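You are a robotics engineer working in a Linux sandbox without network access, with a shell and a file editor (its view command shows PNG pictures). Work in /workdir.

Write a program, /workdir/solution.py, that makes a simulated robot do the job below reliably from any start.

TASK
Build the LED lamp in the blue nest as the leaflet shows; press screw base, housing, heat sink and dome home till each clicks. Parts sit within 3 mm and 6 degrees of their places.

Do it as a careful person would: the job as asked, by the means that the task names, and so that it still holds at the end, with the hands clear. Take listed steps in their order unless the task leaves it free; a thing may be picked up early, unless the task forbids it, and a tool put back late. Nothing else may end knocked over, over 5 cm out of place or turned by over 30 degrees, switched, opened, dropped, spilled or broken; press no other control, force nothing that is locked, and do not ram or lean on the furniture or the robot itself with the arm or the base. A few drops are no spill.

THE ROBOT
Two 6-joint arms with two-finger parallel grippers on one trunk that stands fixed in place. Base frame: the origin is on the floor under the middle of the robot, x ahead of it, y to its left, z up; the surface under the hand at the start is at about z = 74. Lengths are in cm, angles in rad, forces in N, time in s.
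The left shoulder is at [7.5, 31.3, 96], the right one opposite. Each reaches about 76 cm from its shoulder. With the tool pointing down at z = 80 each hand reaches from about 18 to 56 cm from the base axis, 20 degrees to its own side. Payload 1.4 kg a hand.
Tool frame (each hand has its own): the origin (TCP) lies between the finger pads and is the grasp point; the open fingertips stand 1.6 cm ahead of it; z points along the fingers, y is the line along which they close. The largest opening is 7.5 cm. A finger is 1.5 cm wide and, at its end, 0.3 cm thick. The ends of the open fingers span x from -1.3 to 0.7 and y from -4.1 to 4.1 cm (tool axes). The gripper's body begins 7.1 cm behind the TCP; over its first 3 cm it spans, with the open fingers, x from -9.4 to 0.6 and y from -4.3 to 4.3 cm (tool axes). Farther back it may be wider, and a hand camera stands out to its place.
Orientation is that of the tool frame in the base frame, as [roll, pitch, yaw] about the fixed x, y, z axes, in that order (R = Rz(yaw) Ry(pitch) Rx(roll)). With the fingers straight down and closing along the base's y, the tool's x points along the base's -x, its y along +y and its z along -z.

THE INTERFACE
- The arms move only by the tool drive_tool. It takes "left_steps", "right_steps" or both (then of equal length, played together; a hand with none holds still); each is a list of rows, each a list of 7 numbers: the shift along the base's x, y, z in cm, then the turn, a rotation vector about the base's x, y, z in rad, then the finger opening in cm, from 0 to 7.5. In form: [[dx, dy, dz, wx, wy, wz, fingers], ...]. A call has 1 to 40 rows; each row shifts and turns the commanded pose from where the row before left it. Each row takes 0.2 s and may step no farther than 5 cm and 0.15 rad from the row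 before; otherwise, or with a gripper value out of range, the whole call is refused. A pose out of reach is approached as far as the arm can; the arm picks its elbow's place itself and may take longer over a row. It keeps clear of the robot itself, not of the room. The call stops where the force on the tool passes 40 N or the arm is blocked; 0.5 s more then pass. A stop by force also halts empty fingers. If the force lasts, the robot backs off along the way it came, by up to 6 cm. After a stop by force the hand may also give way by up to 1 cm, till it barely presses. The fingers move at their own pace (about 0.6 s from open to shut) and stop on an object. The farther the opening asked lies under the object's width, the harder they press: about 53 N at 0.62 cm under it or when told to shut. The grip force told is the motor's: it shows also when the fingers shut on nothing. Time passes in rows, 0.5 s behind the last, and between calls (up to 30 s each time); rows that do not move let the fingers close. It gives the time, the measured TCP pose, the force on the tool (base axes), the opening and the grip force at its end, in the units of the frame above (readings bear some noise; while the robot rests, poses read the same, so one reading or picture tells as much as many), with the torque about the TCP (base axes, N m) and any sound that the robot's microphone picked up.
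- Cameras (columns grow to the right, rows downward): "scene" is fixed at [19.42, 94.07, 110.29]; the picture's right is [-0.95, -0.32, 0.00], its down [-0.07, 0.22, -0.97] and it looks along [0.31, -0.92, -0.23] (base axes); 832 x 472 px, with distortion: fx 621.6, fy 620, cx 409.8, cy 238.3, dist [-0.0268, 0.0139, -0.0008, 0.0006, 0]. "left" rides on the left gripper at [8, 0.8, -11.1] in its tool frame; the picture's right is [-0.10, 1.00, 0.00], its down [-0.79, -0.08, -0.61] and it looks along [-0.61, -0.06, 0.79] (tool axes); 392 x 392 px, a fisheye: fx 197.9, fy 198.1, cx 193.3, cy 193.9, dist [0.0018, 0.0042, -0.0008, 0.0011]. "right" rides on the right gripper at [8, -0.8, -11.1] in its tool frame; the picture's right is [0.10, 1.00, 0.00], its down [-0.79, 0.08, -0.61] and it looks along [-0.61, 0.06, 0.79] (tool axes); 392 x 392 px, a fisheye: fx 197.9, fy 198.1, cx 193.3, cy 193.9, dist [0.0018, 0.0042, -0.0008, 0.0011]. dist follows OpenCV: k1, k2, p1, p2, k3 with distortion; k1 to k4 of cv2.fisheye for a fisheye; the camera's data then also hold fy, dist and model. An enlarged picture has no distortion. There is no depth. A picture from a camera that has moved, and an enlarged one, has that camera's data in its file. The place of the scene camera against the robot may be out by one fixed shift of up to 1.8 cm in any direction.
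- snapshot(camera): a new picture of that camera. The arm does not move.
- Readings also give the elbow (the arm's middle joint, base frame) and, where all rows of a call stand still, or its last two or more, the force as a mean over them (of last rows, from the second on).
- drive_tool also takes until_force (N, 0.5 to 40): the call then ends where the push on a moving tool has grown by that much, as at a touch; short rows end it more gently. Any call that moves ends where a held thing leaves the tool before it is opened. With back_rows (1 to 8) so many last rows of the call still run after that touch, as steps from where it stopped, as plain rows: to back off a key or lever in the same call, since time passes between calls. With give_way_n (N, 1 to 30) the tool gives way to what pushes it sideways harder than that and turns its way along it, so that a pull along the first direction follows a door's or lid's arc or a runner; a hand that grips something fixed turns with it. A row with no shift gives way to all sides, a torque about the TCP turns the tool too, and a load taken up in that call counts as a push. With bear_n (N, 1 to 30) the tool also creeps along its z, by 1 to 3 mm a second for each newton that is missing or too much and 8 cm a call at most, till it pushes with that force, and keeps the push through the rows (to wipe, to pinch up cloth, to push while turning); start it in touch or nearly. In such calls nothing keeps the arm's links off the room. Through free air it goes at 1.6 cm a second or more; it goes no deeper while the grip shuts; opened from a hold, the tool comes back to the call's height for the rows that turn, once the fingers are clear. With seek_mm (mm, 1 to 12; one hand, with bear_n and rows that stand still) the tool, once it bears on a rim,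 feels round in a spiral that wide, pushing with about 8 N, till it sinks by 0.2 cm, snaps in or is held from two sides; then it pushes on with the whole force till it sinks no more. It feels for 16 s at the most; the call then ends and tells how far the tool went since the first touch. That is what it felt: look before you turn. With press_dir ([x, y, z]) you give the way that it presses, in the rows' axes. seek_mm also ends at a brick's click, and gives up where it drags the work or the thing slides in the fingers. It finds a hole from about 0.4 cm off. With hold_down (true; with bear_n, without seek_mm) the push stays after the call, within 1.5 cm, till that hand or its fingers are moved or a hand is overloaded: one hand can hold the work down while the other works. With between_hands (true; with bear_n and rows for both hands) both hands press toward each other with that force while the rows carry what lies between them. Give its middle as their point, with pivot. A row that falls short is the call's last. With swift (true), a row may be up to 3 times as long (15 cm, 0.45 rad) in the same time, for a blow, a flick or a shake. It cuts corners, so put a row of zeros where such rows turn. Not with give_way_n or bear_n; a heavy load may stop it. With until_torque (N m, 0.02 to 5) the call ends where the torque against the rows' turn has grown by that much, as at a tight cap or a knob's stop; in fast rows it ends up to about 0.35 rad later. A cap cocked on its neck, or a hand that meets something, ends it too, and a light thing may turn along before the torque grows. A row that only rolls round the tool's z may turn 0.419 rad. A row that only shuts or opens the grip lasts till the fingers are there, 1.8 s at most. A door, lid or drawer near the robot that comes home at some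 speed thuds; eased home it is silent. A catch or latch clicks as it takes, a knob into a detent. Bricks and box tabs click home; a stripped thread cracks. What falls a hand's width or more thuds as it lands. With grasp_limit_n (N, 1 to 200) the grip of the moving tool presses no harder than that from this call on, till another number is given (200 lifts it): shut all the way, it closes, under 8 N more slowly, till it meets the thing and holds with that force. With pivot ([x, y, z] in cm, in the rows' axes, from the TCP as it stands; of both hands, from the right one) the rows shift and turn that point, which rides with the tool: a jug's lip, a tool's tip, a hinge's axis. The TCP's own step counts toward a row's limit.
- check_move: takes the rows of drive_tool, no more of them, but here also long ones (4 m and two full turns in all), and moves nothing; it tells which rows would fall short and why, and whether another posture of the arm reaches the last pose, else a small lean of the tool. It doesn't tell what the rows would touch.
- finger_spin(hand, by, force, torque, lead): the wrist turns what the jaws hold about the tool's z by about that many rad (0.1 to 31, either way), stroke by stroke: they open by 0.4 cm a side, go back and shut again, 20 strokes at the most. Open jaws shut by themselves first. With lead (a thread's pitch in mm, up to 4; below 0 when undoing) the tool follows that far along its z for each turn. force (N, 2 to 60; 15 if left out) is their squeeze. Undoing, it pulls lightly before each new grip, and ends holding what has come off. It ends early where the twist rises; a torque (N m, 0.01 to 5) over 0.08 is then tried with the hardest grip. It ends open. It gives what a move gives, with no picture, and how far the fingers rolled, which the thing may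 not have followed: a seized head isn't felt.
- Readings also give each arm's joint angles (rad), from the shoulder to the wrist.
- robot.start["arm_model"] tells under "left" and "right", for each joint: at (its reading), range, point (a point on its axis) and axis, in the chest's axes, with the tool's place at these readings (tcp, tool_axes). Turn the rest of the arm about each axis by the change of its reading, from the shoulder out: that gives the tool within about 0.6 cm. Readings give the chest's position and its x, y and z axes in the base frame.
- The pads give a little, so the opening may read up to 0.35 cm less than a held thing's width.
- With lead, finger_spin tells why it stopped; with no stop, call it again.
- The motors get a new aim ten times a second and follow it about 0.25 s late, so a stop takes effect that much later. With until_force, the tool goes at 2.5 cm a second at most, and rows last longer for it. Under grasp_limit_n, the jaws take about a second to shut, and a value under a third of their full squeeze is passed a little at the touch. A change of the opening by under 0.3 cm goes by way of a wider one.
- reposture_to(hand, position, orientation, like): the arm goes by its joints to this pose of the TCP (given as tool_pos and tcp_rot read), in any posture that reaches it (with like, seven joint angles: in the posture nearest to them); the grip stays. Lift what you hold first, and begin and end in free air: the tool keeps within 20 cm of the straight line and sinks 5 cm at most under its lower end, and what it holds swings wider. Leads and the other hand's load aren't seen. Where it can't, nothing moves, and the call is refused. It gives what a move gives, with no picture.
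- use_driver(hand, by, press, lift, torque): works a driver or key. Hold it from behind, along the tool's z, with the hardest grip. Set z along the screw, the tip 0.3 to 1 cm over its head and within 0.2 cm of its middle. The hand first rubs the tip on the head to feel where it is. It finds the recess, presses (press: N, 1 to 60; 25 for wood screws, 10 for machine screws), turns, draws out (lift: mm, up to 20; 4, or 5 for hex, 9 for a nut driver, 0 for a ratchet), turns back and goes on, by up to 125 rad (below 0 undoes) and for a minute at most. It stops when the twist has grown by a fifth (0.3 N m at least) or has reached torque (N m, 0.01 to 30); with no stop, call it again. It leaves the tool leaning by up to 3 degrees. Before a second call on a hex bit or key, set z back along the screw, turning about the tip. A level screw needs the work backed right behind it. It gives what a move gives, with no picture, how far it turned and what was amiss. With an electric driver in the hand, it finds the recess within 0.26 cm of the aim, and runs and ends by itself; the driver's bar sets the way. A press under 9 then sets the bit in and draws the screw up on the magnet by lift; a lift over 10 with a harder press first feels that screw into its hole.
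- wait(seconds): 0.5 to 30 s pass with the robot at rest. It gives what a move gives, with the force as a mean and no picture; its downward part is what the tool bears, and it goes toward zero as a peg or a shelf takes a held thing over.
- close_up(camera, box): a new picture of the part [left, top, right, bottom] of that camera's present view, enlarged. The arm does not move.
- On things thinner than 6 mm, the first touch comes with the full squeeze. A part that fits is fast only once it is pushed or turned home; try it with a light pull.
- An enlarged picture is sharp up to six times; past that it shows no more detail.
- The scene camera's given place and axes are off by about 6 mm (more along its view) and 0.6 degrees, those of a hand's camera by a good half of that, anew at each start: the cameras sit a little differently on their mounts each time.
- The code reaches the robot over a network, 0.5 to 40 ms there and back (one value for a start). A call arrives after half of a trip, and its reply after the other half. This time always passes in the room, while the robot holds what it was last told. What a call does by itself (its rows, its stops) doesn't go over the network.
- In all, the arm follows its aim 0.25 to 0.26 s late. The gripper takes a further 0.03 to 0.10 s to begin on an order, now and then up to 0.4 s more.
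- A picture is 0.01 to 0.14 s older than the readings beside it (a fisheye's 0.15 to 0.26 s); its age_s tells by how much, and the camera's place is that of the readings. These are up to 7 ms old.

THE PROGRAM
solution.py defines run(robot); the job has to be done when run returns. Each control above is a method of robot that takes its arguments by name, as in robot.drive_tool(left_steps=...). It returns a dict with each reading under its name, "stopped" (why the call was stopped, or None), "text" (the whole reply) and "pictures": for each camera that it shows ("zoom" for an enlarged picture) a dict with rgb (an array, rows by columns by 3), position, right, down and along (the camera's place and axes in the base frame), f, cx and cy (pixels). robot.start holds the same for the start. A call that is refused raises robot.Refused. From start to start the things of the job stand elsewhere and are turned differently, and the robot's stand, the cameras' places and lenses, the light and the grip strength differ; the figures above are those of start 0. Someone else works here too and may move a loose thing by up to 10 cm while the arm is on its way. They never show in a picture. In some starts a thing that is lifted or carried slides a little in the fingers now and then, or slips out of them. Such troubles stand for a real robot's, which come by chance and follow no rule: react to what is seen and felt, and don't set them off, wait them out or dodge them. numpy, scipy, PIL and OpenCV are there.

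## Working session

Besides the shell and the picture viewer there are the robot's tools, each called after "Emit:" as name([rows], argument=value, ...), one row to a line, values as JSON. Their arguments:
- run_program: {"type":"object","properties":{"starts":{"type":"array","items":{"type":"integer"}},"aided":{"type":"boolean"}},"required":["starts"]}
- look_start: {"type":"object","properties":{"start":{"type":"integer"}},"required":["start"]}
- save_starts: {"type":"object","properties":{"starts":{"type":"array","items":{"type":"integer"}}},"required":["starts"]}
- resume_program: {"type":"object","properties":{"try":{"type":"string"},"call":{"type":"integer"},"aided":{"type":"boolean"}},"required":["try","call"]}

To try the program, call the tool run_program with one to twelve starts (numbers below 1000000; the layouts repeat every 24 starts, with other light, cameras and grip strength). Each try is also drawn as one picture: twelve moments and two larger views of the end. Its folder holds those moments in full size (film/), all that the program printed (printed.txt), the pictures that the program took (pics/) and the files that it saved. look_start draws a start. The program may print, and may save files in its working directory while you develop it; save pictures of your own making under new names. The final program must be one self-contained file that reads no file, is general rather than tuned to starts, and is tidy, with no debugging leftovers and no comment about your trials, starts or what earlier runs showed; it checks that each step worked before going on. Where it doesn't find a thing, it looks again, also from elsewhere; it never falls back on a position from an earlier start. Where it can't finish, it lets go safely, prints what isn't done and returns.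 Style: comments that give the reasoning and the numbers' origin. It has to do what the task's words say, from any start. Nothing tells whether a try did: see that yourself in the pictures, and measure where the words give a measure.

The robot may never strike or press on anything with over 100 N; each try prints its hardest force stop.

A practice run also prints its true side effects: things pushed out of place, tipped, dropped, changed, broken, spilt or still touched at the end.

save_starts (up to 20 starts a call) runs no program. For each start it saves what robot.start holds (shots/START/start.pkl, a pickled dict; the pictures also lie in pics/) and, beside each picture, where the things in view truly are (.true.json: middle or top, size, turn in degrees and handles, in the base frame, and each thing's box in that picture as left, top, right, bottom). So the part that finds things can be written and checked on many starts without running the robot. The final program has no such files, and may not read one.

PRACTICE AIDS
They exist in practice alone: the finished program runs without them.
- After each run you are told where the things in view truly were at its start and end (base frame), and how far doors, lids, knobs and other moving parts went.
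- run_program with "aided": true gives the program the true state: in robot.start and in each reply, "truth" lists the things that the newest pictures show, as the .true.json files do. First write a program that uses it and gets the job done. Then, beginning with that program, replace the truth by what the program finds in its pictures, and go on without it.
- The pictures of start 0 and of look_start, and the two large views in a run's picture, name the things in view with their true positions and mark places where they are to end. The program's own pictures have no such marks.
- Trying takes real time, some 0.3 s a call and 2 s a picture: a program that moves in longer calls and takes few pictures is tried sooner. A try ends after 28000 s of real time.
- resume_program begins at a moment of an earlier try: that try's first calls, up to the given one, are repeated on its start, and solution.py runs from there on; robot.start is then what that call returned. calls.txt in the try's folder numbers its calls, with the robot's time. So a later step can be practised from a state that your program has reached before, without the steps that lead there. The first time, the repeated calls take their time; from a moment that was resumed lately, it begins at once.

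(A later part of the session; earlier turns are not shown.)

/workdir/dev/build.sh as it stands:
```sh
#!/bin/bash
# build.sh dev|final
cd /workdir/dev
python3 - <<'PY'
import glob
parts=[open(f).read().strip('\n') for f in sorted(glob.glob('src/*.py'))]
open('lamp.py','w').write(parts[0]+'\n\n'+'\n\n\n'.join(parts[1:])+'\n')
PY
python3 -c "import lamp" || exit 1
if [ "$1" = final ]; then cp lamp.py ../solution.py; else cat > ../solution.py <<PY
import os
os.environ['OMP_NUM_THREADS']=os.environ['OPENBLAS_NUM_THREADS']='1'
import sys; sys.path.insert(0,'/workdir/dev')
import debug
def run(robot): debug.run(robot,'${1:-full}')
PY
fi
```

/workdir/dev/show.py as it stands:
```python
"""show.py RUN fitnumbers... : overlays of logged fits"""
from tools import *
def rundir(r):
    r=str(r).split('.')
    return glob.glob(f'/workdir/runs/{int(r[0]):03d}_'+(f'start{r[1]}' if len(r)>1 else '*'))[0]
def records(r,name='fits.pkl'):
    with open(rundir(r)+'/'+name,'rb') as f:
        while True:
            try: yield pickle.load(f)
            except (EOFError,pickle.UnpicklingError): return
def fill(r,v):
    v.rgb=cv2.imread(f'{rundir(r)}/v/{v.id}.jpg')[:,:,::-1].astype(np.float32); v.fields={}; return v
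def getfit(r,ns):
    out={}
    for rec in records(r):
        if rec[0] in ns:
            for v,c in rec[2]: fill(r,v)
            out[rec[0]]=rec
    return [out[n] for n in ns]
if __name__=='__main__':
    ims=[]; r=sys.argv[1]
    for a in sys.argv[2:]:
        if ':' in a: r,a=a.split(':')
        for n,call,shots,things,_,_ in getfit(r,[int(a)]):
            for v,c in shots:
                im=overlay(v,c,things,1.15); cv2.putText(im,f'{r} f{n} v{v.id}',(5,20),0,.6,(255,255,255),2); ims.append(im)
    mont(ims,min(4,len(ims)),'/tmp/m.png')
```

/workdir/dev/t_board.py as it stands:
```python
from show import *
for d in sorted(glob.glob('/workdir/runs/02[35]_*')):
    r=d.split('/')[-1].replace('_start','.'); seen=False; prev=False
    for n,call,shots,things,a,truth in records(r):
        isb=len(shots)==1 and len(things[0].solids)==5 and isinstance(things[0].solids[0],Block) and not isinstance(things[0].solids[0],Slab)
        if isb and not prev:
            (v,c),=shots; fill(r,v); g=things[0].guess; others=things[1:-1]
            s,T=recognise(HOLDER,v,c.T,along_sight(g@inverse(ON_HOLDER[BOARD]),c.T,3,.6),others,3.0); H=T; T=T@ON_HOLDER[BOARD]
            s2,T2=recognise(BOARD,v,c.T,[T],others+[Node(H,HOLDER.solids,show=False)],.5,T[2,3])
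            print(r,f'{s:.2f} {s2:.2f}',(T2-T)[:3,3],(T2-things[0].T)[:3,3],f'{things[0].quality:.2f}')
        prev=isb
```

```bash
cd /workdir/dev && cat src/2_shapes.py src/3_arm.py
```

```text
# ---------------------------------------------------------------- the things of the job
# All sizes were measured in close-ups. A thing's origin is the middle of its foot.

TABLE = 74.0
WORK_AREA = ((18, 72), (-52, 52))  # x and y: from the robot's stand to the end of its reach


def is_green(rgb):
    r, g, b = np.moveaxis(rgb, -1, 0)
    return (g > 1.2 * r + 22) & (g > 0.95 * b)


def is_blue(rgb):
    r, g, b = np.moveaxis(rgb, -1, 0)
    return (b > 1.2 * r + 8) & (b > 1.08 * g)


def is_yellow(rgb):
    r, g, b = np.moveaxis(rgb, -1, 0)
    return (r > 1.25 * b + 25) & (g > 1.1 * b + 15)


def is_black(rgb):
    return rgb.max(axis=-1) < 75


def is_pale(rgb):
    return (rgb.min(axis=-1) > 85) & ~is_green(rgb) & ~is_blue(rgb)


def is_metal(rgb):
    return (rgb[..., 0] > 55) & ~is_green(rgb) & ~is_blue(rgb)


def is_hollow(rgb):
    return is_green(rgb) | is_black(rgb)


@dataclass(eq=False)
class Kind:
    """A thing's shape and looks, and for a part, how it is held and where it goes."""

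    name: str
    solids: list
    radius: float
    height: float
    marks: list = ()  # (points, colour test, share of the points that must pass)
    keyed: bool = False  # whether its turn about its own axis shows in its outline
    widths: tuple = ()  # between the fingers: across its y and, if that differs, across its x
    tips: float = 0.0  # height of the fingertips on it: clear of what it goes into
    squeeze: float = 40.0
    on: "Kind" = None  # the thing that it goes on or into
    seat: float = 0.0  # its height over the nest's foot when it is home
    entry: float = 0.0  # how far above its seat it first can touch
    clicks: bool = False

    def width(self, grip):
        return self.widths[-1 if abs(grip[0, 1]) > 0.7 else 0]

    def bounds(self, margin=0.0):
        r = self.radius + margin
        return np.vstack([ring(r, -margin / 2), ring(r, self.height + margin / 2)])


NEST = Kind(
    "nest",
    [Slab((-5.47, -3.94, -0.06), (5.47, 3.94, 0.81), 0.12),
     Lathe([(2.4, 0.81, 1), (2.4, 3.4, 1), (1.55, 3.4, 1), (1.35, 3.19, 1), (1.35, 2, 0), (0, 2, 0)]),
     *(Lathe([(0.41, 0.81, 1), (0.41, 0.93, 0), (0.295, 1.04, 1), (0, 1.04, 0)], (x, y, 0), False, 12)
       for x in (-4.545, 4.545) for y in (-3.02, 3.02))],
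    radius=6.7, height=3.4, keyed=True, marks=[(ring(2.0, 3.4), is_blue, 0.6)])

BASE = Kind(
    "screw base",
    [Lathe([(1.3, 0.7, 0), (1.3, 2.6, 1), (1.17, 2.6, 1), (1.17, 0.7, 0), (0, 0.7, 0)])],
    radius=1.3, height=2.6,
    # Green around it tells it from the like rings in the housing and on the holder.
    marks=[(ring(1.235, 2.6), is_metal, 0.6), (ring(1.75, 2.6), is_green, 0.2)],
    widths=(2.6,), tips=1.75, on=NEST, seat=2.0, entry=1.0, clicks=True)

HOUSING = Kind(
    "lamp housing",
    [Lathe([(0, 0.07, 0), (1.12, 0.07, 1), (1.12, 0.8, 0), (1.44, 0.8, 1), (1.775, 1.69, 0),
            (2.7, 3.14, 1), (2.7, 4.2, 1), (2.505, 4.2, 1), (2.505, 3.14, 0), (1.35, 1.2, 0),
            (1.35, 2.18, 1), (1.22, 2.18, 1), (1.22, 1, 0), (0, 1, 0)])],
    radius=2.7, height=4.2, marks=[(ring(2.6, 4.2), is_pale, 0.7), (ring(1.9, 4.2), is_metal, 0.7)],
    widths=(5.4,), tips=2.75, on=BASE, seat=3.8, entry=0.8, clicks=True)

SLEEVE = Kind(
    "driver sleeve",
    [Lathe([(0.9, 0, 0), (0.97, 0, 0), (1.04, 0.04, 1), (1.04, 4.3, 0), (0.99, 4.4, 1),
            (0.895, 4.4, 1), (0.895, 0, 0)])],
    radius=1.05, height=4.4, marks=[(ring(0.8, 4.4), is_black, 0.6)],
    widths=(2.1,), tips=3.2, squeeze=25.0, on=HOUSING, seat=4.8, entry=1.2)

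BOARD = Kind(
    "driver board",
    [Block((-0.75, -0.08, 0), (0.75, 0.08, 4.25)), Block((-0.4, -0.08, 4.25), (0.4, 0.08, 5.8)),
     Block((-0.375, -0.52, 1.4), (0.375, 0.52, 2.25)),
     *(Lathe([(0, 2.72, 0), (0.25, 2.72, 1), (0.25, 3.76, 1), (0, 3.76, 0)], (0, y, 0), count=12)
       for y in (-0.35, 0.35))],
    radius=0.8, height=5.8, keyed=True, marks=[(ring(0.35, 1.85), is_yellow, 0.2)],
    widths=(0.16,), tips=4.8, squeeze=25.0, on=SLEEVE, seat=4.8, entry=4.4)

SINK = Kind(
    "heat sink",
    [Lathe([(1.1, 0.2, 1), (1.3, 0, 0), (2.33, 0, 0), (2.45, 0.12, 1), (2.45, 0.5, 0), (2.7, 0.5, 1),
            (2.7, 1.4, 1), (2.357, 1.4, 1), (2.357, 1.875, 1), (2.243, 2, 1), (1.1, 2, 1),
            (1.1, 0.2, 0)])],
    radius=2.7, height=2.0, marks=[(ring(1.7, 2), is_metal, 0.7), (ring(0.6, 2), is_hollow, 0.6)],
    widths=(5.4,), tips=0.68, on=HOUSING, seat=7.5, entry=1.7, clicks=True)

DIODES = Kind(
    "diode board",
    [Lathe([(0, 0, 0), (2.05, 0, 1), (2.05, 0.16, 1), (0, 0.16, 0)]),
     Block((-0.8, -0.585, 0.16), (0.8, 0.585, 1.055)),
     Block((-0.45, -0.13, 1.055), (0.45, 0.13, 1.056), spacing=0.1)],
    radius=2.05, height=1.06, keyed=True, marks=[(ring(1.6, 0.22, 60), is_yellow, 0.12)],
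    widths=(1.17, 1.6), tips=0.35, squeeze=25.0, on=BOARD, seat=9.5, entry=1.1)

DOME = Kind(
    "diffuser dome",
    [Lathe([(0, 0, 0), (2.75, 0, 1),
            *((2.75 * np.cos(a), 1.02 + 2.73 * np.sin(a), 0) for a in np.linspace(0, np.pi / 2, 25))])],
    radius=2.75, height=3.75,
    marks=[(np.vstack([ring(0.6, 3.6), ring(1.6, 3.2)]), is_pale, 0.9)],
    widths=(5.5,), tips=0.3, on=SINK, seat=8.9, entry=0.6, clicks=True)

HOLDER = Kind(
    "parts holder",
    [Slab((-8.5, -3.2, 0), (8.5, 3.2, 0.8), 0.2), Block((-1.24, -0.62, 0.8), (1.24, 0.62, 2.0)),
     Lathe([(2.0, 0.8, 1), (2.0, 2.0, 1), (1.55, 2.0, 1), (1.39, 1.83, 1), (1.39, 0.8, 0)], (5.38, 0, 0))],
    radius=9.0, height=2.0, keyed=True,
    marks=[([(x, y, 0.8) for x in range(-7, 8, 2) for y in (-2.6, 2.6)], is_pale, 0.6),
           ([(x, y, 0.4) for x in range(-7, 8, 2) for y in (-4.2, 4.2)], is_green, 0.35)])
ON_HOLDER = {BOARD: pose((0, 0, 0.8)), DIODES: pose((-5.2, 0, 1.8))}

PARTS = (BASE, HOUSING, SLEEVE, BOARD, SINK, DIODES, DOME)  # steps 2 to 8 of the leaflet

# Two pairs of ribs in the sleeve guide the driver board along the sleeve's x.
# Their tops slope in toward the slot.
RIBS = [Hull([(i * x, j * y, z) for x in (0.55, 0.9)
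              for y, z in ((0.13, 0), (0.13, 3.95), (0.33, 4.3), (0.33, 0))])
        for i in (-1, 1) for j in (-1, 1)]

# A finger in the tool frame, with y counted from its pad: cross-sections as
# (z, least x, greatest x, thickness), and its outline as the hand's camera sees it.
FINGER = ((1.6, -0.6, 0.7, 0.3), (-1.35, -3.4, 0.7, 0.8), (-5.2, -9.4, 0.7, 3.0))
FINGER_OUTLINE = ((0.7, 1.55, -3.3), (0.7, 0.77, -1.25), (0.7, 0.29, 1.5), (0.62, 0.0, 1.55),
                  (-0.42, 0.0, 1.55), (-1.55, 0.0, 0.42))
PAD = np.array([-0.05, 0.0, 0.9])  # the middle of the pads' last 1.4 cm


def finger_corners(opening, side, sections=FINGER, margin=0.0):
    return np.array([(x, side * (opening / 2 + y), z + margin) for z, least, most, thick in sections
                     for x in (least - margin, most + margin) for y in (-margin, thick + margin)])


def hand_solids(opening):
    """What the gripper hides, with a margin that keeps its own edges out of a fit."""
    return [Hull(finger_corners(opening, side, FINGER[i:i + 2], 0.07))
            for side in (-1, 1) for i in (0, 1)] + [Block((-9.4, -5, -20), (1, 5, -5.1), show=False)]


def hand_points(opening):
    """Points all over the fingers and the camera, to check the room round a grip."""
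    fingers = np.array([finger_corners(opening, side).reshape(3, 4, 3) for side in (-1, 1)])
    share = np.linspace(0, 1, 5)[:, None, None, None, None]
    rails = fingers[:, :-1] + share * np.diff(fingers, axis=1)
    between = (rails[..., :2, :] + rails[..., 2:, :]) / 2
    camera = [(8.5 + x, y, -11.6 + z) for x, z in ((2.3, 0), (-2.3, 0), (0, 2.3), (0, -2.3))
              for y in (-2.4, 0, 2.4)]
    return np.vstack([rails.reshape(-1, 3), between.reshape(-1, 3), camera])
# ---------------------------------------------------------------- the arms


class Trouble(Exception):
    """A step did not work out; it may be tried again."""


def tool_axes(yaw, tilt):
    """Fingers down, then tipped forward by tilt, then turned to face along yaw."""
    return turn(yaw * UP) @ turn((0, -tilt, 0)) @ np.diag([-1.0, 1.0, -1.0])


def facing(tool):
    return wrapped(heading(tool) + np.pi)


def beyond(step, shift, angle):
    """What of a step lies outside these bounds."""
    bounds = np.repeat([shift, angle], 3)
    return step - np.clip(step, -bounds, bounds)


class Arm:
    """One arm: its kinematics, its commanded pose, and how far its readings are out."""

    def __init__(self, robot, side, readings, hear):
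        self.robot, self.side, self.readings, self.hear = robot, side, readings, hear
        self.sign = 1 if side == "left" else -1
        model = robot.start["arm_model"][side]
        chest = pose(readings["chest position"], np.array(readings["chest axes"]).T)
        self.real = real = np.linalg.norm(model["axis"], axis=1) > 0.5  # the model lists one joint too many
        self.zero, self.limits = np.array(model["at"])[real], np.array(model["range"])[real]
        self.pivots = apply(chest, model["point"])[real]
        self.hinges = unit(np.array(model["axis"])[real] @ chest[:3, :3].T)
        axes = Rotation.from_matrix(np.array(model["tool_axes"]).T).as_matrix()
        self.tool_at_zero = chest @ pose(model["tcp"], axes)
        self.lens = View(robot.start["pictures"][side])
        self.mount = inverse(self.read) @ self.lens.read
        self.drift = np.zeros(6)  # from the pose that is read to the true one
        self.drift_at_nest = np.zeros(6)
        self.aim = self.read
        self.fingers = min(self.opening, 7.5)

    @property
    def read(self):
        axes = Rotation.from_euler("xyz", self.readings[self.side + "_tcp_rot"]).as_matrix()
        return pose(self.readings[self.side + "_tool_pos"], axes)

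    @property
    def tool(self):
        return moved(self.read, self.drift)

    @property
    def camera(self):
        return self.tool @ self.mount

    @property
    def opening(self):
        return float(self.readings[self.side + "_opening"])

    @property
    def lead(self):
        """How far the command lies beyond the tool: each cm presses with about 4 N."""
        return difference(self.aim, self.read)

    def hand(self):
        return Node(self.tool, hand_solids(self.opening), show=False)

    def camera_is_at(self, T):
        self.drift = difference(T @ inverse(self.mount), self.read)

    def bearing(self, place):
        return np.arctan2(*(place - self.pivots[0])[1::-1])

    def stretch(self, place):
        return np.linalg.norm((place - self.pivots[0])[:2])

    def _forward(self, angles):
        T, hinges, pivots = np.eye(4), [], []
        for hinge, pivot, angle in zip(self.hinges, self.pivots, angles - self.zero):
            hinges.append(T[:3, :3] @ hinge)
            pivots.append(apply(T, pivot))
            R = turn(hinge * angle)
            T = T @ pose(pivot - R @ pivot, R)
        T = T @ self.tool_at_zero
        return T, np.c_[np.cross(hinges, T[:3, 3] - pivots), hinges].T

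    def jacobian(self):
        return self._forward(np.array(self.readings[self.side + "_joint angles"])[self.real])[1]

    def reaches(self, T, margin=0.1):
        """Whether the tool gets to this pose with margin rad to spare in every joint."""
        goal = moved(T, -self.drift)
        low, high = self.limits[:, 0] + margin, self.limits[:, 1] - margin
        low[2] += 0.2 + 2 * margin  # a nearly straight elbow leaves no reach for corrections
        angles = np.array([-self.sign * self.bearing(T[:3, 3]), 0.6, 1.6, 0.5, 1.57, 0])
        scale = np.array([1, 1, 1, 20, 20, 20])  # a turn counts as at the hand's length
        for _ in range(30):
            now, jacobian = self._forward(angles)
            error, jacobian = difference(goal, now) * scale, jacobian * scale[:, None]
            if np.linalg.norm(error) < 0.02:
                return True
            step = np.linalg.solve(jacobian.T @ jacobian + np.eye(6), jacobian.T @ error)
            angles = np.clip(angles + step * min(1, 0.5 / np.abs(step).max()), low, high)
        return False

    def _call(self, control, **arguments):
        try:
            reply = getattr(self.robot, control)(**arguments)
        except self.robot.Refused as refusal:
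            raise Trouble(f"{control} was refused: {refusal}") from refusal
        for sound in str(reply.get("heard") or "").replace(",", " ").split():
            self.hear(sound)
        return reply

    def drive(self, rows, **options):
        """Play rows of a step and a finger opening; gives the robot's reply."""
        steps = [[float(value) for value in row] for row in rows]
        reply = self._call("drive_tool", **{self.side + "_steps": steps}, **options)
        self.readings.update(reply)
        self.fingers = steps[-1][6]
        for row in steps:
            self.aim = moved(self.aim, np.array(row[:6]))
        if reply["stopped"]:  # the robot then takes up its command where it stands
            self.aim = self.read
        time.sleep(0.25)  # pictures are this much older than the readings
        return reply

    def step(self, step, pace=2.5, **options):
        """Shift and turn the command, by pace cm a row, easing in and out of long moves."""
        length = max(np.linalg.norm(step[:3]) / pace, np.linalg.norm(step[3:]) / 0.12)
        shares = np.ones(int(np.clip(np.ceil(length), 1, 36)))
        if length > 1 and pace > 1:
            shares = np.r_[0.25, 0.6, shares[1:], 0.6, 0.25]
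        return self.drive([np.r_[step * s, self.fingers] for s in shares / shares.sum()], **options)

    def go(self, T, pace=2.5):
        """Move straight through free air to a true pose."""
        reply = self.step(difference(moved(T, -self.drift), self.aim), pace)
        if reply["stopped"]:
            raise Trouble(f"the {self.side} arm was stopped: {reply['stopped']}")
        if np.linalg.norm(self.lead[:3]) > 1.2:  # more than friction explains
            self.aim = self.read

    def relax(self, lift=0.0):
        """Take the command back to the tool, so that nothing springs away when it comes free."""
        self.step(beyond(-self.lead, 0.15, 0.01) + np.r_[lift * UP, 0, 0, 0], 0.5)

    def set_fingers(self, opening, rows=3, **options):
        widths = np.linspace(self.opening, min(opening, 7.5), rows + 1)[1:]
        return self.drive([np.r_[np.zeros(6), np.clip(w, 0, 7.5)] for w in widths], **options)

    def open_wide(self):
        if self.opening < 7:
            self.set_fingers(7.5)

    def snapshot(self):
        return View(self._call("snapshot", camera=self.side)["pictures"][self.side])

    def close_up(self, points):
        """A close-up that holds these points, enlarged no more than the six times that are sharp."""
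        seen = apply(inverse(self.camera), points)
        pixels = np.clip(self.lens.pixels(seen), 0, self.lens.size)
        low, high = pixels.min(axis=0), pixels.max(axis=0)
        # A close-up is flat, so away from the lens's axis a smaller box fills it.
        least = self.lens.size / 12 * max(unit(seen.mean(axis=0))[2], 0.5)
        half = np.maximum((high - low) / 2, least)
        middle = np.clip((low + high) / 2, half, self.lens.size - half)
        box = [int(round(v)) for v in np.r_[middle - half, middle + half]]
        return View(self._call("close_up", camera=self.side, box=box)["pictures"]["zoom"])


class Steering:
    """Turns a seen error into a step that also takes up the joints' friction and play."""

    # Half of each joint's dead band, measured with the cameras against the nest.
    SLACK = np.array([5.5, 7.0, 2.0, 1.0, 3.0, 3.0]) / 1000

    def __init__(self, arm):
        self.arm = arm
        self.lead = difference(arm.aim, arm.tool)
        self.taken = np.linalg.solve(arm.jacobian(), arm.lead)

    def toward(self, goal, pace=0.5):
        """Take one step toward this true pose of the tool."""
        jacobian, lead = self.arm.jacobian(), difference(self.arm.aim, self.arm.tool)
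        self.taken = np.clip(self.taken + np.linalg.solve(jacobian, lead - self.lead), -self.SLACK, self.SLACK)
        self.lead = lead
        error = difference(goal, self.arm.tool)
        turns = np.linalg.solve(jacobian, error)
        # The wrist moves in jerks of 0.01 rad, so smaller turns are left undone.
        turns[3:] *= np.abs(turns[3:]) > 0.012
        turns[:3] = np.linalg.solve(jacobian[:3, :3], error[:3] - jacobian[:3, 3:] @ turns[3:])
        turns[:3] *= np.abs(turns[:3]) > 0.0005  # a quarter of a millimetre at the tool
        turns[2] -= np.clip(0.4 * turns[2], -0.001, 0.001)  # the elbow overshoots small steps
        way = np.sign(turns)
        turns += way * np.maximum(0.9 * self.SLACK - way * self.taken, 0)
        # Friction alone takes up to 0.5 cm sideways; more would only wind up against a wall.
        wound = beyond(self.arm.lead, 0.5, 0.05) * (1, 1, 0, 1, 1, 1)
        self.arm.step(jacobian @ turns - wound, pace)
```

```bash
cd /workdir/dev && cat src/4_find.py src/5_bench.py
```

```text
# ---------------------------------------------------------------- recognising things


def spots_on_table(view, camera, known, test):
    """Where patches that pass the colour test lie on the table, the clearest first.

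    What the known things hide is left out.
    """
    per_cm = 4
    x, y = (np.arange(low - 8, high + 8, 1 / per_cm) for low, high in WORK_AREA)
    points = np.stack(np.broadcast_arrays(x[:, None], y[None, :], TABLE + 2.0), axis=-1)
    pixels = view.pixels(apply(inverse(camera), points))
    rays = unit(points - camera[:3, 3]).reshape(-1, 3)
    hidden = ~view.holds(pixels)
    for thing in known:
        hidden |= np.isfinite(thing.depth(camera[:3, 3], rays)).reshape(hidden.shape)

    def disc(cm):
        return cv2.getStructuringElement(cv2.MORPH_ELLIPSE, (cm * per_cm + 1,) * 2)

    mask = (test(view.colours(pixels)) & ~hidden).astype(np.uint8)
    # Whatever is over 11 cm wide is furniture: the leaflet, a bin, the floor.
    furniture = cv2.morphologyEx(mask, cv2.MORPH_OPEN, disc(11))
    mask[cv2.dilate(furniture | hidden.astype(np.uint8), disc(2)) > 0] = 0
    near, wide = (cv2.GaussianBlur(mask.astype(np.float32), (0, 0), cm * per_cm) for cm in (1.3, 4))
    score = near - wide
    score[[0, -1]] = score[:, [0, -1]] = 1
    peaks = (score >= cv2.dilate(score, disc(6))) & (score > 0.05)
    for axis, (low, high) in enumerate(WORK_AREA):
        peaks &= (points[..., axis] > low) & (points[..., axis] < high)
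    return points[peaks][np.argsort(-score[peaks])] - 2 * UP


def has_colours(kind, view, camera, T, hands):
    """Whether the picture shows this kind's colours at the right places."""
    for points, test, share in kind.marks:
        points = apply(T, points)
        pixels = view.pixels(apply(inverse(camera), points))
        sight = points - camera[:3, 3]
        clear = view.holds(pixels)
        for hand in hands:
            clear &= hand.depth(camera[:3, 3], unit(sight)) > np.linalg.norm(sight, axis=1)
        if clear.sum() < 4 or test(view.colours(pixels[clear])).mean() < share:
            return False
    return True


def edge_score(view, camera, thing, others):
    """How well the picture's edges run along the thing's, in place and in direction (0 to 1)."""
    _, pixels, normals = visible_edges(view, camera, thing, [thing, *others])
    if len(pixels) < 20:
        return 0.0
    near = max(1.2, 0.035 * view.focal[0] / np.linalg.norm((thing.T - camera)[:3, 3]))
    offset, _, across = match_edges(view, pixels, normals, 1.2)
    _, _, along = match_edges(view, pixels, normals[:, ::-1] * (1, -1), 1.2)
    return float(np.mean((np.abs(offset) < near) & (across > 0.2) & (across > along)))


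def at_level(kind, T, camera, level):
    """Slide a thing along the line of sight to the height at which it stands."""
    sight = apply(T, kind.height / 2 * UP) - camera[:3, 3]
    return pose(sight * np.clip((level - T[2, 3]) / sight[2], -0.25, 0.25)) @ T


def recognise(kind, view, camera, guesses, others, reach, level=None):
    """Look for a thing near the guessed poses. Gives (score, pose); the score is 0 if it is not there.

    With the height at which it stands, the best match will do; without, several are tried.
    """
    found = search(view, camera, kind.solids, guesses, others, reach, max(0.12, kind.radius / 40))
    results = []
    for T in found[:5] if level is None else [at_level(kind, found[0], camera, level)]:
        thing = Node(T, kind.solids, 1.0, (0.02, 0.02, 0.15 * kind.keyed))
        fit([(view, Node(camera))], [thing, *others], 0.25)
        # Only a wide search can stray to something else.
        likely = reach <= 1 or has_colours(kind, view, camera, thing.T, others)
        results.append((likely * edge_score(view, camera, thing, others), thing.T))
        if results[-1][0] > 0.75:
            break
    return max(results, key=lambda result: result[0])


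RIB_TURNS = np.radians(np.arange(0, 180, 2))


def rib_evidence(view, camera, sleeve, hands):
    """For each of RIB_TURNS, how much of the shading in the sleeve's mouth its ribs explain.

    The ribs are black on black, too faint for edges. So each turn is drawn, and the picture
    is fitted with one brightness for each face of a rib over a smoothly shaded wall.
    """
    x, y = np.mgrid[-0.84:0.85:0.03, -0.84:0.85:0.03].reshape(2, -1)
    mouth = np.c_[x, y, np.full_like(x, SLEEVE.height)][np.hypot(x, y) < 0.84]
    points = apply(sleeve, mouth)
    pixels = view.pixels(apply(inverse(camera), points))
    sight = points - camera[:3, 3]
    eye = apply(inverse(sleeve), camera[:3, 3])
    rays = unit(mouth - eye)
    through = np.linalg.norm((eye - rays * eye[2] / rays[:, 2:])[:, :2], axis=1) < 1.0
    keep = view.holds(pixels) & ~through
    for hand in hands:
        keep &= hand.depth(camera[:3, 3], unit(sight)) > np.linalg.norm(sight, axis=1)
    if keep.sum() < 800:
        return np.zeros(len(RIB_TURNS))
    grey = view.colours(pixels[keep], cv2.GaussianBlur(view.rgb.mean(axis=2), (0, 0), 1.0))
    (x, y, _), rays = mouth[keep].T, rays[keep]
    smooth = np.linalg.qr(np.array([x ** i * y ** j for i in range(5) for j in range(5 - i)]).T)[0]
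    grey = grey - smooth @ (smooth.T @ grey)
    evidence = []
    for angle in RIB_TURNS:
        R = turn(angle * UP)
        hits = [rib.hit(eye @ R, rays @ R) for rib in RIBS]
        far = np.array([hit[0] for hit in hits])
        first = np.minimum(far.min(axis=0), 1e3)
        inside = np.linalg.norm((eye + rays * first[:, None])[:, :2], axis=1) < 0.895
        faces = np.array([inside & (depth == first) & (face == k)
                          for rib, (depth, face) in zip(RIBS, hits)
                          for k in np.flatnonzero(rib.faces[:, 2] > 0.1)], float).T
        faces -= smooth @ (smooth.T @ faces)
        # The sloping tops catch the light: they can only be brighter than the wall.
        lit = np.maximum(faces.T @ grey, 0)
        evidence.append(np.sum(lit ** 2 / (np.sum(faces ** 2, axis=0) + 3)) / (grey @ grey))
    return np.array(evidence)
# ---------------------------------------------------------------- the bench


class Bench:
    """The two arms, and what is known of the things before them."""

    def __init__(self, robot):
        readings = dict(robot.start)
        self.arms = [Arm(robot, side, readings, self.hear) for side in ("left", "right")]
        self.where = {}  # the last seen pose of each kind
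        self.done = []  # the parts that are in the lamp
        self.caught = set()  # those whose catch holds
        self.in_work = None

    def hear(self, sound):
        """Keep count of the catches. The nest's is by far the weakest: about 1 N against the
        lamp's side undoes it. So what the part in work does not explain is put down to it."""
        if sound == "snap":
            self.caught.add(BASE if self.in_work in self.caught else self.in_work)
        elif sound == "pop" and self.caught:
            self.caught.remove(BASE if BASE in self.caught else max(self.caught, key=PARTS.index))

    def other(self, arm):
        return self.arms[arm is self.arms[0]]

    def hands(self):
        return [arm.hand() for arm in self.arms]

    def node(self, kind, shift=0.0, tilt=0.0, show=True):
        return Node(self.where[kind], kind.solids, shift, np.array([1, 1, kind.keyed]) * tilt, show)

    def scenery(self, but):
        """All other things, as far as they may hide one."""
        return [self.node(kind, show=False) for kind in (NEST, *PARTS) if kind in self.where and kind is not but]

    def lamp(self, play):
        """What stands in the nest, to be fitted: the clicked parts as one body, the loose ones singly."""
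        nodes = {NEST: self.node(NEST)}
        if self.done:
            nodes[BASE] = joined([self.node(part) for part in self.done if part.clicks], 0.04, (0.015, 0.015, 0))
            nodes[BASE].guess = self.seat_of(BASE)
        nodes.update({part: self.node(part, play, 0.3 * play) for part in self.done if not part.clicks})
        return nodes

    def note_lamp(self, nodes):
        """Take over the lamp's fitted poses. What was not seen has moved with the base."""
        if self.done:
            change = nodes[BASE].T @ inverse(self.where[BASE])
            for part in self.done:
                seen = part in nodes and nodes[part].quality > 0.5
                self.where[part] = nodes[part].T if seen else change @ self.where[part]

    def seat_of(self, part):
        """Where a part belongs: on the lamp's axis, turned like the thing that it goes into."""
        foot = NEST if part is BASE else BASE
        turned = heading(inverse(self.where[foot]) @ self.where[part.on]) if part.on in self.done else 0.0
        return self.where[foot] @ pose((part.seat - foot.seat) * UP) @ spun(turned)

    def lamp_top(self):
        return max(self.where[kind][2, 3] + kind.height for kind in (NEST, *self.done))

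    # ------------------------------------------------------------ getting about

    def park(self, arm, tilt=0.4):
        """Draw a hand back to its own side, out of the other's way."""
        self.travel(arm, pose((30, 33 * arm.sign, TABLE + 22), tool_axes(-0.3 * arm.sign, tilt)))

    def travel(self, arm, goal, hanging=1.8):
        """Go up, across and down, with all that hangs under the TCP clear of parts and lamp."""
        start = arm.tool
        if np.linalg.norm(difference(goal, start) * (1, 1, 1, 10, 10, 10)) < 1.5:
            return
        way = np.linspace(start[:2, 3], goal[:2, 3], 20)
        top = TABLE + ON_HOLDER[BOARD][2, 3] + BOARD.height
        if self.done and np.linalg.norm(way - self.where[NEST][:2, 3], axis=1).min() < 18:
            top = max(top, self.lamp_top())
        level = top + hanging + 2.0
        if start[2, 3] < level - 0.7:
            arm.go(raised(start, level - start[2, 3]), 1.5)
        swing = facing(goal) - facing(start)
        if abs(swing) > 2.5:  # the short way round might run the wrist into its stop
            arm.go(pose((*way[10], level + 1), turn(swing / 2 * UP) @ start[:3, :3]))
        if goal[2, 3] < level - 0.7:
            arm.go(raised(goal, level - goal[2, 3]))
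        arm.go(goal)

    def room(self, points, but=None):
        """The least distance of these points from everything on the table except one part."""
        posts = [(self.where[kind][:3, 3], kind.radius, kind.height)
                 for kind in PARTS if kind in self.where and kind is not but]
        posts += [(self.where[NEST][:3, 3], 2.4, NEST.height)]
        posts += [(apply(self.where[NEST], (x, y, 0)), 2.4, 1.0) for x in (-3.5, 0, 3.5) for y in (-2, 2)]
        if HOLDER in self.where:
            posts += [(apply(self.where[HOLDER], (5.4, 0, 0)), 2.0, 2.0)]
        gaps = [np.maximum(np.linalg.norm(points[:, :2] - foot[:2], axis=1) - radius,
                           points[:, 2] - foot[2] - height).min() for foot, radius, height in posts]
        # The robot's own stand ends at x = 15.3, 12 cm over the table.
        return min(*gaps, np.maximum(points[:, 0] - 16.0, points[:, 2] - TABLE - 13).min())

    def hidden(self, part, eye, margin):
        """The share of a part's outline, widened by a margin, that other things hide from there."""
        sight = apply(self.where[part], part.bounds(margin)) - eye
        far = np.linalg.norm(sight, axis=1)
        return np.any([thing.depth(eye, unit(sight)) < far - 2 for thing in self.scenery(part)], axis=0).mean()

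    # ------------------------------------------------------------ finding things

    def calibrate_mount(self, arm):
        """Find where the camera sits on its hand, from the outline of the open fingers."""
        outline = np.array(FINGER_OUTLINE) + (0, arm.opening / 2, 0)
        sides = [outline, outline * (1, -1, 1)]
        fingers = Node(np.eye(4), [Wire(side) for side in sides])
        for attempt in range(4):
            # Each time the hand looks down more steeply, for another background.
            self.park(arm, tilt=0.4 - 0.15 * attempt)
            view = arm.close_up(apply(arm.tool, np.vstack(sides) * (1, 1.15, 1)))
            guesses = [pose(far * arm.mount[:3, 2]) for far in np.linspace(-1.4, 1.4, 15)]
            T = search(view, arm.mount, fingers.solids, guesses, [], 1.2, 0.06)[0]
            camera = Node(inverse(T) @ arm.mount, shift=0.4, tilt=0.003)
            fit([(view, camera)], [fingers], 0.12)
            if camera.quality > 0.85:
                arm.mount = camera.T
                return

    def sight_nest(self, arm, reach):
        """Correct an arm's drift by the nest, which is screwed down. Tells whether it was seen."""
        nest, others = self.node(NEST), self.hands() + self.scenery(NEST)
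        view = arm.close_up(apply(nest.T, np.vstack([ring(6.8 + reach / 2, 0), ring(3 + reach / 2, 4.5)])))
        guesses = [T @ spun(a) for T in along_sight(nest.T, arm.camera, reach, 0.75) for a in (0, -0.05, 0.05)]
        best = Node(arm.camera)
        for T in search(view, arm.camera, NEST.solids, guesses, others, reach)[:4]:
            camera = Node(nest.T @ inverse(T) @ arm.camera, shift=1.5, tilt=0.06)
            fit([(view, camera)], [nest, *others], 0.35)
            best = max(best, camera, key=lambda node: node.quality)
            if best.quality > 0.75:
                break
        if best.quality > 0.55:
            arm.camera_is_at(best.T)
            arm.drift_at_nest = arm.drift.copy()
        return best.quality > 0.55

    def take_bearings(self, arm):
        """Sight the nest after a long move, by which an arm's drift changes by up to 3 cm."""
        if not (self.sight_nest(arm, 3.0) or self.find_nest(arm, arm.snapshot()) and self.sight_nest(arm, 1.0)):
            raise Trouble("the nest is not to be seen")

    def find_nest(self, arm, overview):
        """Find the nest by its blue. It stands level on the table, which shows how the camera leans."""
        spots = spots_on_table(overview, arm.camera, self.hands(), is_blue)
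        for spot in sorted(spots[:4], key=lambda s: s[0]):  # the leaflet's blue lies farther off
            view = arm.close_up(spot + NEST.bounds(2))
            guesses = [pose(spot) @ spun(a) for a in np.radians(range(-180, 0, 5))]
            nest = Node(search(view, arm.camera, NEST.solids, guesses, self.hands(), 2.5, 0.2)[0],
                        NEST.solids, 4.0, 0.1)
            fit([(view, Node(arm.camera))], [nest, *self.hands()], 0.5)
            if nest.quality < 0.6 or not has_colours(NEST, view, arm.camera, nest.T, self.hands()):
                continue
            if NEST not in self.where:
                eye = arm.tool[:3, 3]
                level = pose(eye, turn(np.cross(nest.T[:3, 2], UP))) @ pose(-eye) @ nest.T
                self.where[NEST] = upright(raised(level, TABLE - level[2, 3]))
            same = min((self.where[NEST] @ spun(a) for a in (0, np.pi)),
                       key=lambda T: abs(wrapped(heading(T) - heading(nest.T))))
            arm.camera_is_at(same @ inverse(nest.T) @ arm.camera)
            arm.drift_at_nest = arm.drift.copy()
            return True
        return False

    def identify(self, arm, spot):
        """Which part stands at this spot, as (score, part, pose)."""
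        view = arm.close_up(spot + np.vstack([ring(5, 0), ring(4, 5)]))
        results = []
        for part in PARTS:
            if part is not BOARD and part not in self.done:
                rise = ON_HOLDER[part][2, 3] if part in ON_HOLDER else 0
                turns = np.radians(range(0, 180, 15)) if part.keyed else [0]
                guesses = [pose(spot + rise * UP) @ spun(a) for a in turns]
                score, T = recognise(part, view, arm.camera, guesses, self.hands(), 3.0, TABLE + rise)
                # A wrong part only fits when it is put too near or too far, off the table.
                results.append((score * (-1.5 < T[2, 3] - TABLE < rise + 1.5), part, T))
        return max(results, key=lambda result: result[0])

    def find_holder(self, arm, spot):
        """Whether the holder lies at this spot. The driver board is too thin to be found without it."""
        view = arm.close_up(spot + ring(14, 1))
        guesses = [pose(spot) @ spun(a) for a in np.radians(range(0, 360, 4))]
        score, T = recognise(HOLDER, view, arm.camera, guesses, self.hands(), 7.0, TABLE)
        if score > 0.55:
            self.where[HOLDER] = upright(at_level(HOLDER, T, arm.camera, TABLE))
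            self.where[BOARD] = self.where[HOLDER] @ ON_HOLDER[BOARD]
        return score > 0.55

    def look_round(self, arm, scores):
        """Take a closer look at each patch on the table that no known thing explains."""
        overview = arm.snapshot()
        if not self.find_nest(arm, overview) and NEST not in self.where:
            return
        tried = []
        while len(tried) < 16:
            known = [self.node(kind) for kind in scores if scores[kind] > 0.75]
            spots = spots_on_table(overview, arm.camera, self.hands() + known, lambda rgb: ~is_green(rgb))
            spots = [spot for spot in spots if all(np.linalg.norm(spot - old) > 2.5 for old in tried)]
            if not spots:
                return
            tried.append(spots[0])
            score, part, T = self.identify(arm, spots[0])
            if score > scores.get(part, 0.6):
                scores[part], self.where[part] = score, T
            if (score < 0.6 or part is DIODES) and BOARD not in scores and self.find_holder(arm, spots[0]):
                scores[BOARD] = 1.0
            if BOARD in scores and DIODES in scores:
                scores[HOLDER] = 1.0

    def survey(self, wanted):
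        """Look over the table, from one place after another, until the wanted parts are found."""
        for part in wanted:
            self.where.pop(part, None)
        scores = dict.fromkeys([NEST, *self.done], 1.0)
        # (x, y to the arm's own side, height, yaw toward the middle, tilt) of the hand
        for x, y, height, yaw, tilt in ((36, 14, 26, 0.2, 0.3), (30, 16, 21, 0.3, 0.0),
                                        (44, 26, 22, 0.0, 0.35), (44, 6, 22, 0.7, 0.45)):
            for arm in self.arms:
                self.park(self.other(arm))
                self.travel(arm, pose((x, y * arm.sign, TABLE + height), tool_axes(-yaw * arm.sign, tilt)))
                self.look_round(arm, scores)
                if all(part in self.where for part in wanted):
                    return
```

```bash
cd /workdir/dev && sed -i "s/,f'{things\[0\].quality:.2f}')/)/" t_board.py && OMP_NUM_THREADS=1 timeout 500 python3 t_board.py 2>&1 | tail -40; cat debug.py; nproc
```

```text
023.26 0.58 0.71 [ 0.08 -0.04  0.04] [-0.02 -0.17 -0.2 ]
023.29 0.74 0.77 [ 0.04  0.27 -0.23] [-0.03 -0.08  0.11]
023.30 0.34 0.68 [-0.56  0.81  0.54] [-2.78 -1.18  0.53]
023.30 0.66 0.72 [-0.1   0.08 -0.11] [-0.17  0.38  0.44]
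023.31 0.76 0.85 [ 0.21  0.3  -0.32] [ 0.18  0.37 -1.07]
023.32 0.68 0.76 [ 0.03  0.02 -0.15] [-0.01 -0.19 -0.35]
023.33 0.68 0.86 [ 0.08  0.28 -0.23] [ 0.03  0.17 -0.14]
023.34 0.76 0.81 [ 0.32  0.5  -0.4 ] [-0.06 -0.1   0.08]
023.35 0.63 0.76 [-0.05 -0.04 -0.25] [-0.07  0.11  0.13]
025.24 0.62 0.76 [ 0.18  0.39 -0.29] [ 0.    0.09 -0.08]
025.28 0.74 0.84 [ 0.15  0.47 -0.35] [ 0.    0.07 -0.06]
025.31 0.74 0.85 [ 0.24  0.37 -0.33] [ 0.09  0.15 -0.11]
025.32 0.68 0.70 [-0.03 -0.14 -0.32] [ 0.02 -0.03 -1.23]
025.32 0.57 0.67 [-0.07 -0.01  0.04] [-0.    0.23  0.19]
025.51 0.77 0.87 [ 0.28  0.33 -0.27] [-0.    0.01 -0.01]
"""Practice wrapper: logs what lamp.py does to log.txt and its fits to fits.pkl."""
import lamp, pickle, time, traceback, copy, numpy as np, functools, os
from lamp import *
np.set_printoptions(precision=2,suppress=True,linewidth=200,floatmode='fixed')
class S: n=0; truth={}; t0=time.time(); job=None; depth=0; nfit=0; t=0; out=None; fits=None; npic=0
def log(*a):
    print(f'[{S.n} {S.t:.0f}s]',*a,file=S.out,flush=True)
def lean(T): return np.arccos(np.clip(T[2,2],-1,1))
def deg(x): return np.degrees(x)
def ps(T): return f'{T[:3,3]} lean{deg(T[:2,2])} yaw{deg(heading(T)):.1f}'
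def tr(k):
    t=S.truth.get(k.name)
    return f"TRUE {t['centre'][:2]} z{t['foot_top_z'][0]} tilt{t['tilt']} yaw{t['yaw']}" if t else ''
class Proxy:
    def __init__(s,r): s.r=r; s.start=r.start; s.Refused=r.Refused; s.note(r.start)
    def note(s,rep):
        for t in rep.get('truth') or []: S.truth[t['name']]=t
        S.t=rep.get('t',S.t)
        for p in (rep.get('pictures') or {}).values():
            S.npic+=1; p['id']=S.npic
            cv2.imwrite(f'v/{S.npic}.jpg',np.asarray(p['rgb'])[:,:,::-1],[cv2.IMWRITE_JPEG_QUALITY,95,cv2.IMWRITE_JPEG_SAMPLING_FACTOR,cv2.IMWRITE_JPEG_SAMPLING_FACTOR_444])
    def __getattr__(s,n):
        def f(**kw):
            rep=getattr(s.r,n)(**kw); S.n+=1; s.note(rep)
            if n not in('close_up','snapshot'):
                ex=[l for l in rep['text'].split('\n') if not l.startswith(('t:','left','right','chest'))]
                if ex or rep['stopped']: log('REPLY',n,rep['stopped'],ex,[k for k in rep if not k.startswith(('t','left','right','chest','pict','stopped'))])
            return rep
        return f
def wrap(obj,name,after=None,before=None):
    if not hasattr(obj,name): return
    f=getattr(obj,name)
    @functools.wraps(f)
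    def g(*a,**k):
        try:
            if before: before(*a)
        except Exception as e: log('LOGGER',name,repr(e))
        r=f(*a,**k)
        try:
            if after: after(r,*a)
        except Exception as e: log('LOGGER',name,repr(e))
        return r
    setattr(obj,name,g)
def light(v):
    w=copy.copy(v); w.rgb=None; w.__dict__.pop('fields',None); return w
def install():
    def vinit(r,v,p): v.id=p.get('id')
    wrap(View,'__init__',vinit)
    def afit(r,shots,things,*a,**k):
        S.nfit+=1; pickle.dump((S.nfit,S.n,[(light(v),c) for v,c in shots],things,a,dict(S.truth)),S.fits); S.fits.flush()
        S.q=' '.join(f'{t.quality:.2f}' for t in things if t.show)
        if len(shots)==2: S.q=' '.join(f'{m:.0f}/{n:.0f}' for m,n in np.vstack([things[0].tally,shots[0][1].tally+shots[1][1].tally-things[0].tally]))
    wrap(lamp,'fit',afit)
    J=Bench
    wrap(Trouble,'__init__',lambda r,s,*a:log('TROUBLE',*a))
    wrap(J,'calibrate_mount',lambda r,j,a:log('mount',a.side,r,a.mount[:3,3],f'f{S.nfit}',S.q))
    wrap(J,'sight_nest',lambda r,j,a,*x:log('sight_nest',a.side,r,a.drift[:3],deg(a.drift[3:]),f'f{S.nfit}',S.q))
    wrap(J,'find_nest',lambda r,j,a,*x:log('find_nest',a.side,r,a.drift[:3],deg(a.drift[3:]),ps(j.where[NEST]) if r else '',f'f{S.nfit}',S.q))
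    S.rec=[]
    wrap(lamp,'recognise',lambda r,k,*a,**kw:S.rec.append(f'{k.name.split()[0][:3]}{k.name.split()[-1][:2]}:{r[0]:.2f}/{r[1][2,3]:.1f}'))
    wrap(J,'identify',lambda r,j,a,s,*x:log('identify',s[:2],f'{r[0]:.2f}',r[1].name,r[2][:3,3],tr(r[1]) if r[0]>.5 else '',f'f{S.nfit}',*S.rec),lambda *a:S.rec.clear())
    wrap(J,'find_holder',lambda r,j,a,*x:log('holder',S.rec[-1],ps(j.where[HOLDER]) if HOLDER in j.where else None,tr(HOLDER),f'f{S.nfit}'))
    wrap(Step,'sight',lambda r,j,*x:log('sight',S.rec[-1],ps(j.where[j.part]),'tool',j.arm.tool[:3,3],tr(j.part),f'f{S.nfit}'))
    def arib(r,v,c,s,h):
        b=RIB_TURNS[r.argmax()]; riv=r[np.abs(wrapped(RIB_TURNS-b,np.pi))>.25].max(); d=unit(c[:3,3]-s[:3,3]-4.4*UP)
        log(f'ribs v{v.id} yaw {deg(wrapped(b+heading(s),np.pi)):.0f} ev {r.max():.2f} rival {riv:.2f} elev {deg(np.arcsin(d[2])):.0f}',tr(SLEEVE))
    wrap(lamp,'rib_evidence',arib)
    wrap(Step,'plan',lambda r,j,*x,**k:log('PLAN',j.part.name,j.arm.side,f'yaw {deg(facing(j.where[j.part]@j.grip)):.0f} tilt {180-deg(lean(j.grip)):.0f} endyaw {deg(facing(j.bench.seat_of(j.part)@spun(j.end)@j.grip)):.0f}'))
    def ames(r,j,*x,**k):
        a,p,b=j.arm,j.part,j.bench
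        o=j.offset(); B=turn(a.bearing(a.tool[:3,3])*UP)
        log('meas',(b.seat_of(p)[:3,:3]@(o[:3,3]*(1,1,0))@B)[:2],f'h{o[2,3]:.2f}','rot',deg(turn_vector(o[:3,:3])).round(1).tolist(),'lead',(a.aim-a.read)[:3,3]@B,'F',(np.array(a.readings[a.side+'_contact_force'])@B).round(0).tolist(),'held',(inverse(a.tool)@j.where[p])[:3,3],f'o{a.opening:.2f}',f'L{deg(lean(j.where[BASE])):.1f}',f'f{S.nfit}',S.q,tr(p))
    wrap(Step,'measure',ames)
    wrap(Step,'match',lambda r,j,*x:r or log('NOMATCH',*x,f'f{S.nfit}',S.q))
    wrap(Step,'pick',lambda r,j,*a:log('PICKED',j.part.name,j.arm.opening,j.arm.readings[j.arm.side+'_finger_force']))
    wrap(Step,'release',None,lambda j:log('RELEASE',j.part.name))
    def aset(r,j,*x): S.off=j.offset()
    wrap(Step,'measure',aset)
    def ains(r,j):
        o,p=S.off,j.part; log(f'INSPECT {p.name} {r} off{o[:3,3]} rot{deg(turn_vector(o[:3,:3]))} {ps(inverse(j.where[NEST])@j.where[p])} {tr(p)}')
        with open('state.pkl','ab') as f: pickle.dump((S.n,p.name,{k.name:v for k,v in j.where.items()},[(x.mount,x.drift,x.aim,x.fingers,x.drift_at_nest) for x in j.bench.arms],[k.name for k in j.bench.caught]),f)
    wrap(Step,'sits_right',ains)
    wrap(lamp,'press_base',lambda r,j,h:log('PRESSED',h,[] if BASE in j.caught else 'no'),lambda j,h:log('PRESS',h))
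    wrap(Step,'take',lambda r,j:log('TOOK',j.part.name,np.array(j.grip_error()),j.arm.opening))
    wrap(Step,'reach_round',lambda r,j:log('ROUND',j.part.name,np.array(j.grip_error())))
    wrap(J,'__init__',lambda r,j,*a:setattr(S,'job',j))
def run(robot,mode):
    os.makedirs('v',exist_ok=True); cv2.setNumThreads(1)
    S.out=open('log.txt','w'); S.fits=open('fits.pkl','wb'); install(); S.t0=time.time(); c0=time.process_time()
    pickle.dump(dict(robot.start),open('start.pkl','wb')); P=Proxy(robot)
    try:
        if mode=='full': lamp.run(P)
        else:
            import exps; getattr(exps,mode)(P)
    except Exception:
        log(traceback.format_exc()); print(traceback.format_exc().strip().split('\n')[-1][:200])
        for c in ('scene','left','right'): P.snapshot(camera=c)
        P.wait(seconds=3); P.snapshot(camera='scene'); log('END',S.truth)
    print(f'real {time.time()-S.t0:.0f}s cpu {time.process_time()-c0:.0f}s done {len(S.job.done) if S.job else 0} ')
2
```

```bash
cd /workdir/dev && ./build.sh full && cat ../solution.py && cat summ.py | head -60
```

```text
import os
os.environ['OMP_NUM_THREADS']=os.environ['OPENBLAS_NUM_THREADS']='1'
import sys; sys.path.insert(0,'/workdir/dev')
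import debug
def run(robot): debug.run(robot,'full')
"""summ.py RUN [starts]: one line a start"""
import sys,glob,re,numpy as np
def vec(s): return np.array([float(x) for x in re.findall(r'-?\d+\.?\d*',s)])
for d in sorted(glob.glob(f'/workdir/runs/{int(sys.argv[1]):03d}_*'),key=lambda d:int(d.split('start')[1])):
    if len(sys.argv)>2 and d.split('start')[1] not in sys.argv[2:]: continue
    out=[];ns=nm=nr=0;held=[];L=0;last=''
    for l in open(d+'/log.txt'):
        c=l.split()[0][1:] if l.strip() else ''
        if '] sight ' in l: ns+=1
        if '] ROUND' in l: nr+=1
        if '] TOOK' in l: held.append([]); on=True
        if '] RELEASE' in l: on=False
        if '] meas' in l:
            nm+=1; L=max(L,float(re.search(r' L([\d.]+)',l)[1]) if out else 0)
            if on: held[-1].append(vec(re.search(r'held \[(.*?)\]',l)[1]))
        if 'pop' in l: last+='P'
        if 'NOMATCH' in l: last+='n'
        if 'REPLY' in l and ' None ' not in l: out.append(f'<{c} STOP>')
        if '] INSPECT' in l:
            m=re.search(r'INSPECT (\w+) (\w+) (\w+) off\[(.*?)\] rot\[(.*?)\]',l); o=vec(m[4]); r=vec(m[5])
            j=max([np.linalg.norm(np.diff(h,axis=0),axis=1).max() for h in held if len(h)>1]+[0])
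            out.append(f"{(m[1] if m[1]=='diode' else m[2])[:3]}{'' if m[3]=='True' else '!'+c} {ns}{'x%d'%nr if nr>1 else ''}/{nm}{last}"+(f' off{np.linalg.norm(o):.2f}' if np.linalg.norm(o)>.1 else '')+(f' rot{np.linalg.norm(r):.0f}' if np.linalg.norm(r)>2.5 else '')+(f' jump{j:.2f}' if j>.25 else '')+(f' L{L:.0f}' if L>2.5 else ''))
            ns=nm=nr=0;held=[];L=0;last=''
        if '] PRESSED' in l: out.append('press'+('' if '[]' in l else '!'))
        if '] TROUBLE' in l: out.append(f'<{c} T>')
    print(d.split('start')[1],'; '.join(out))
```

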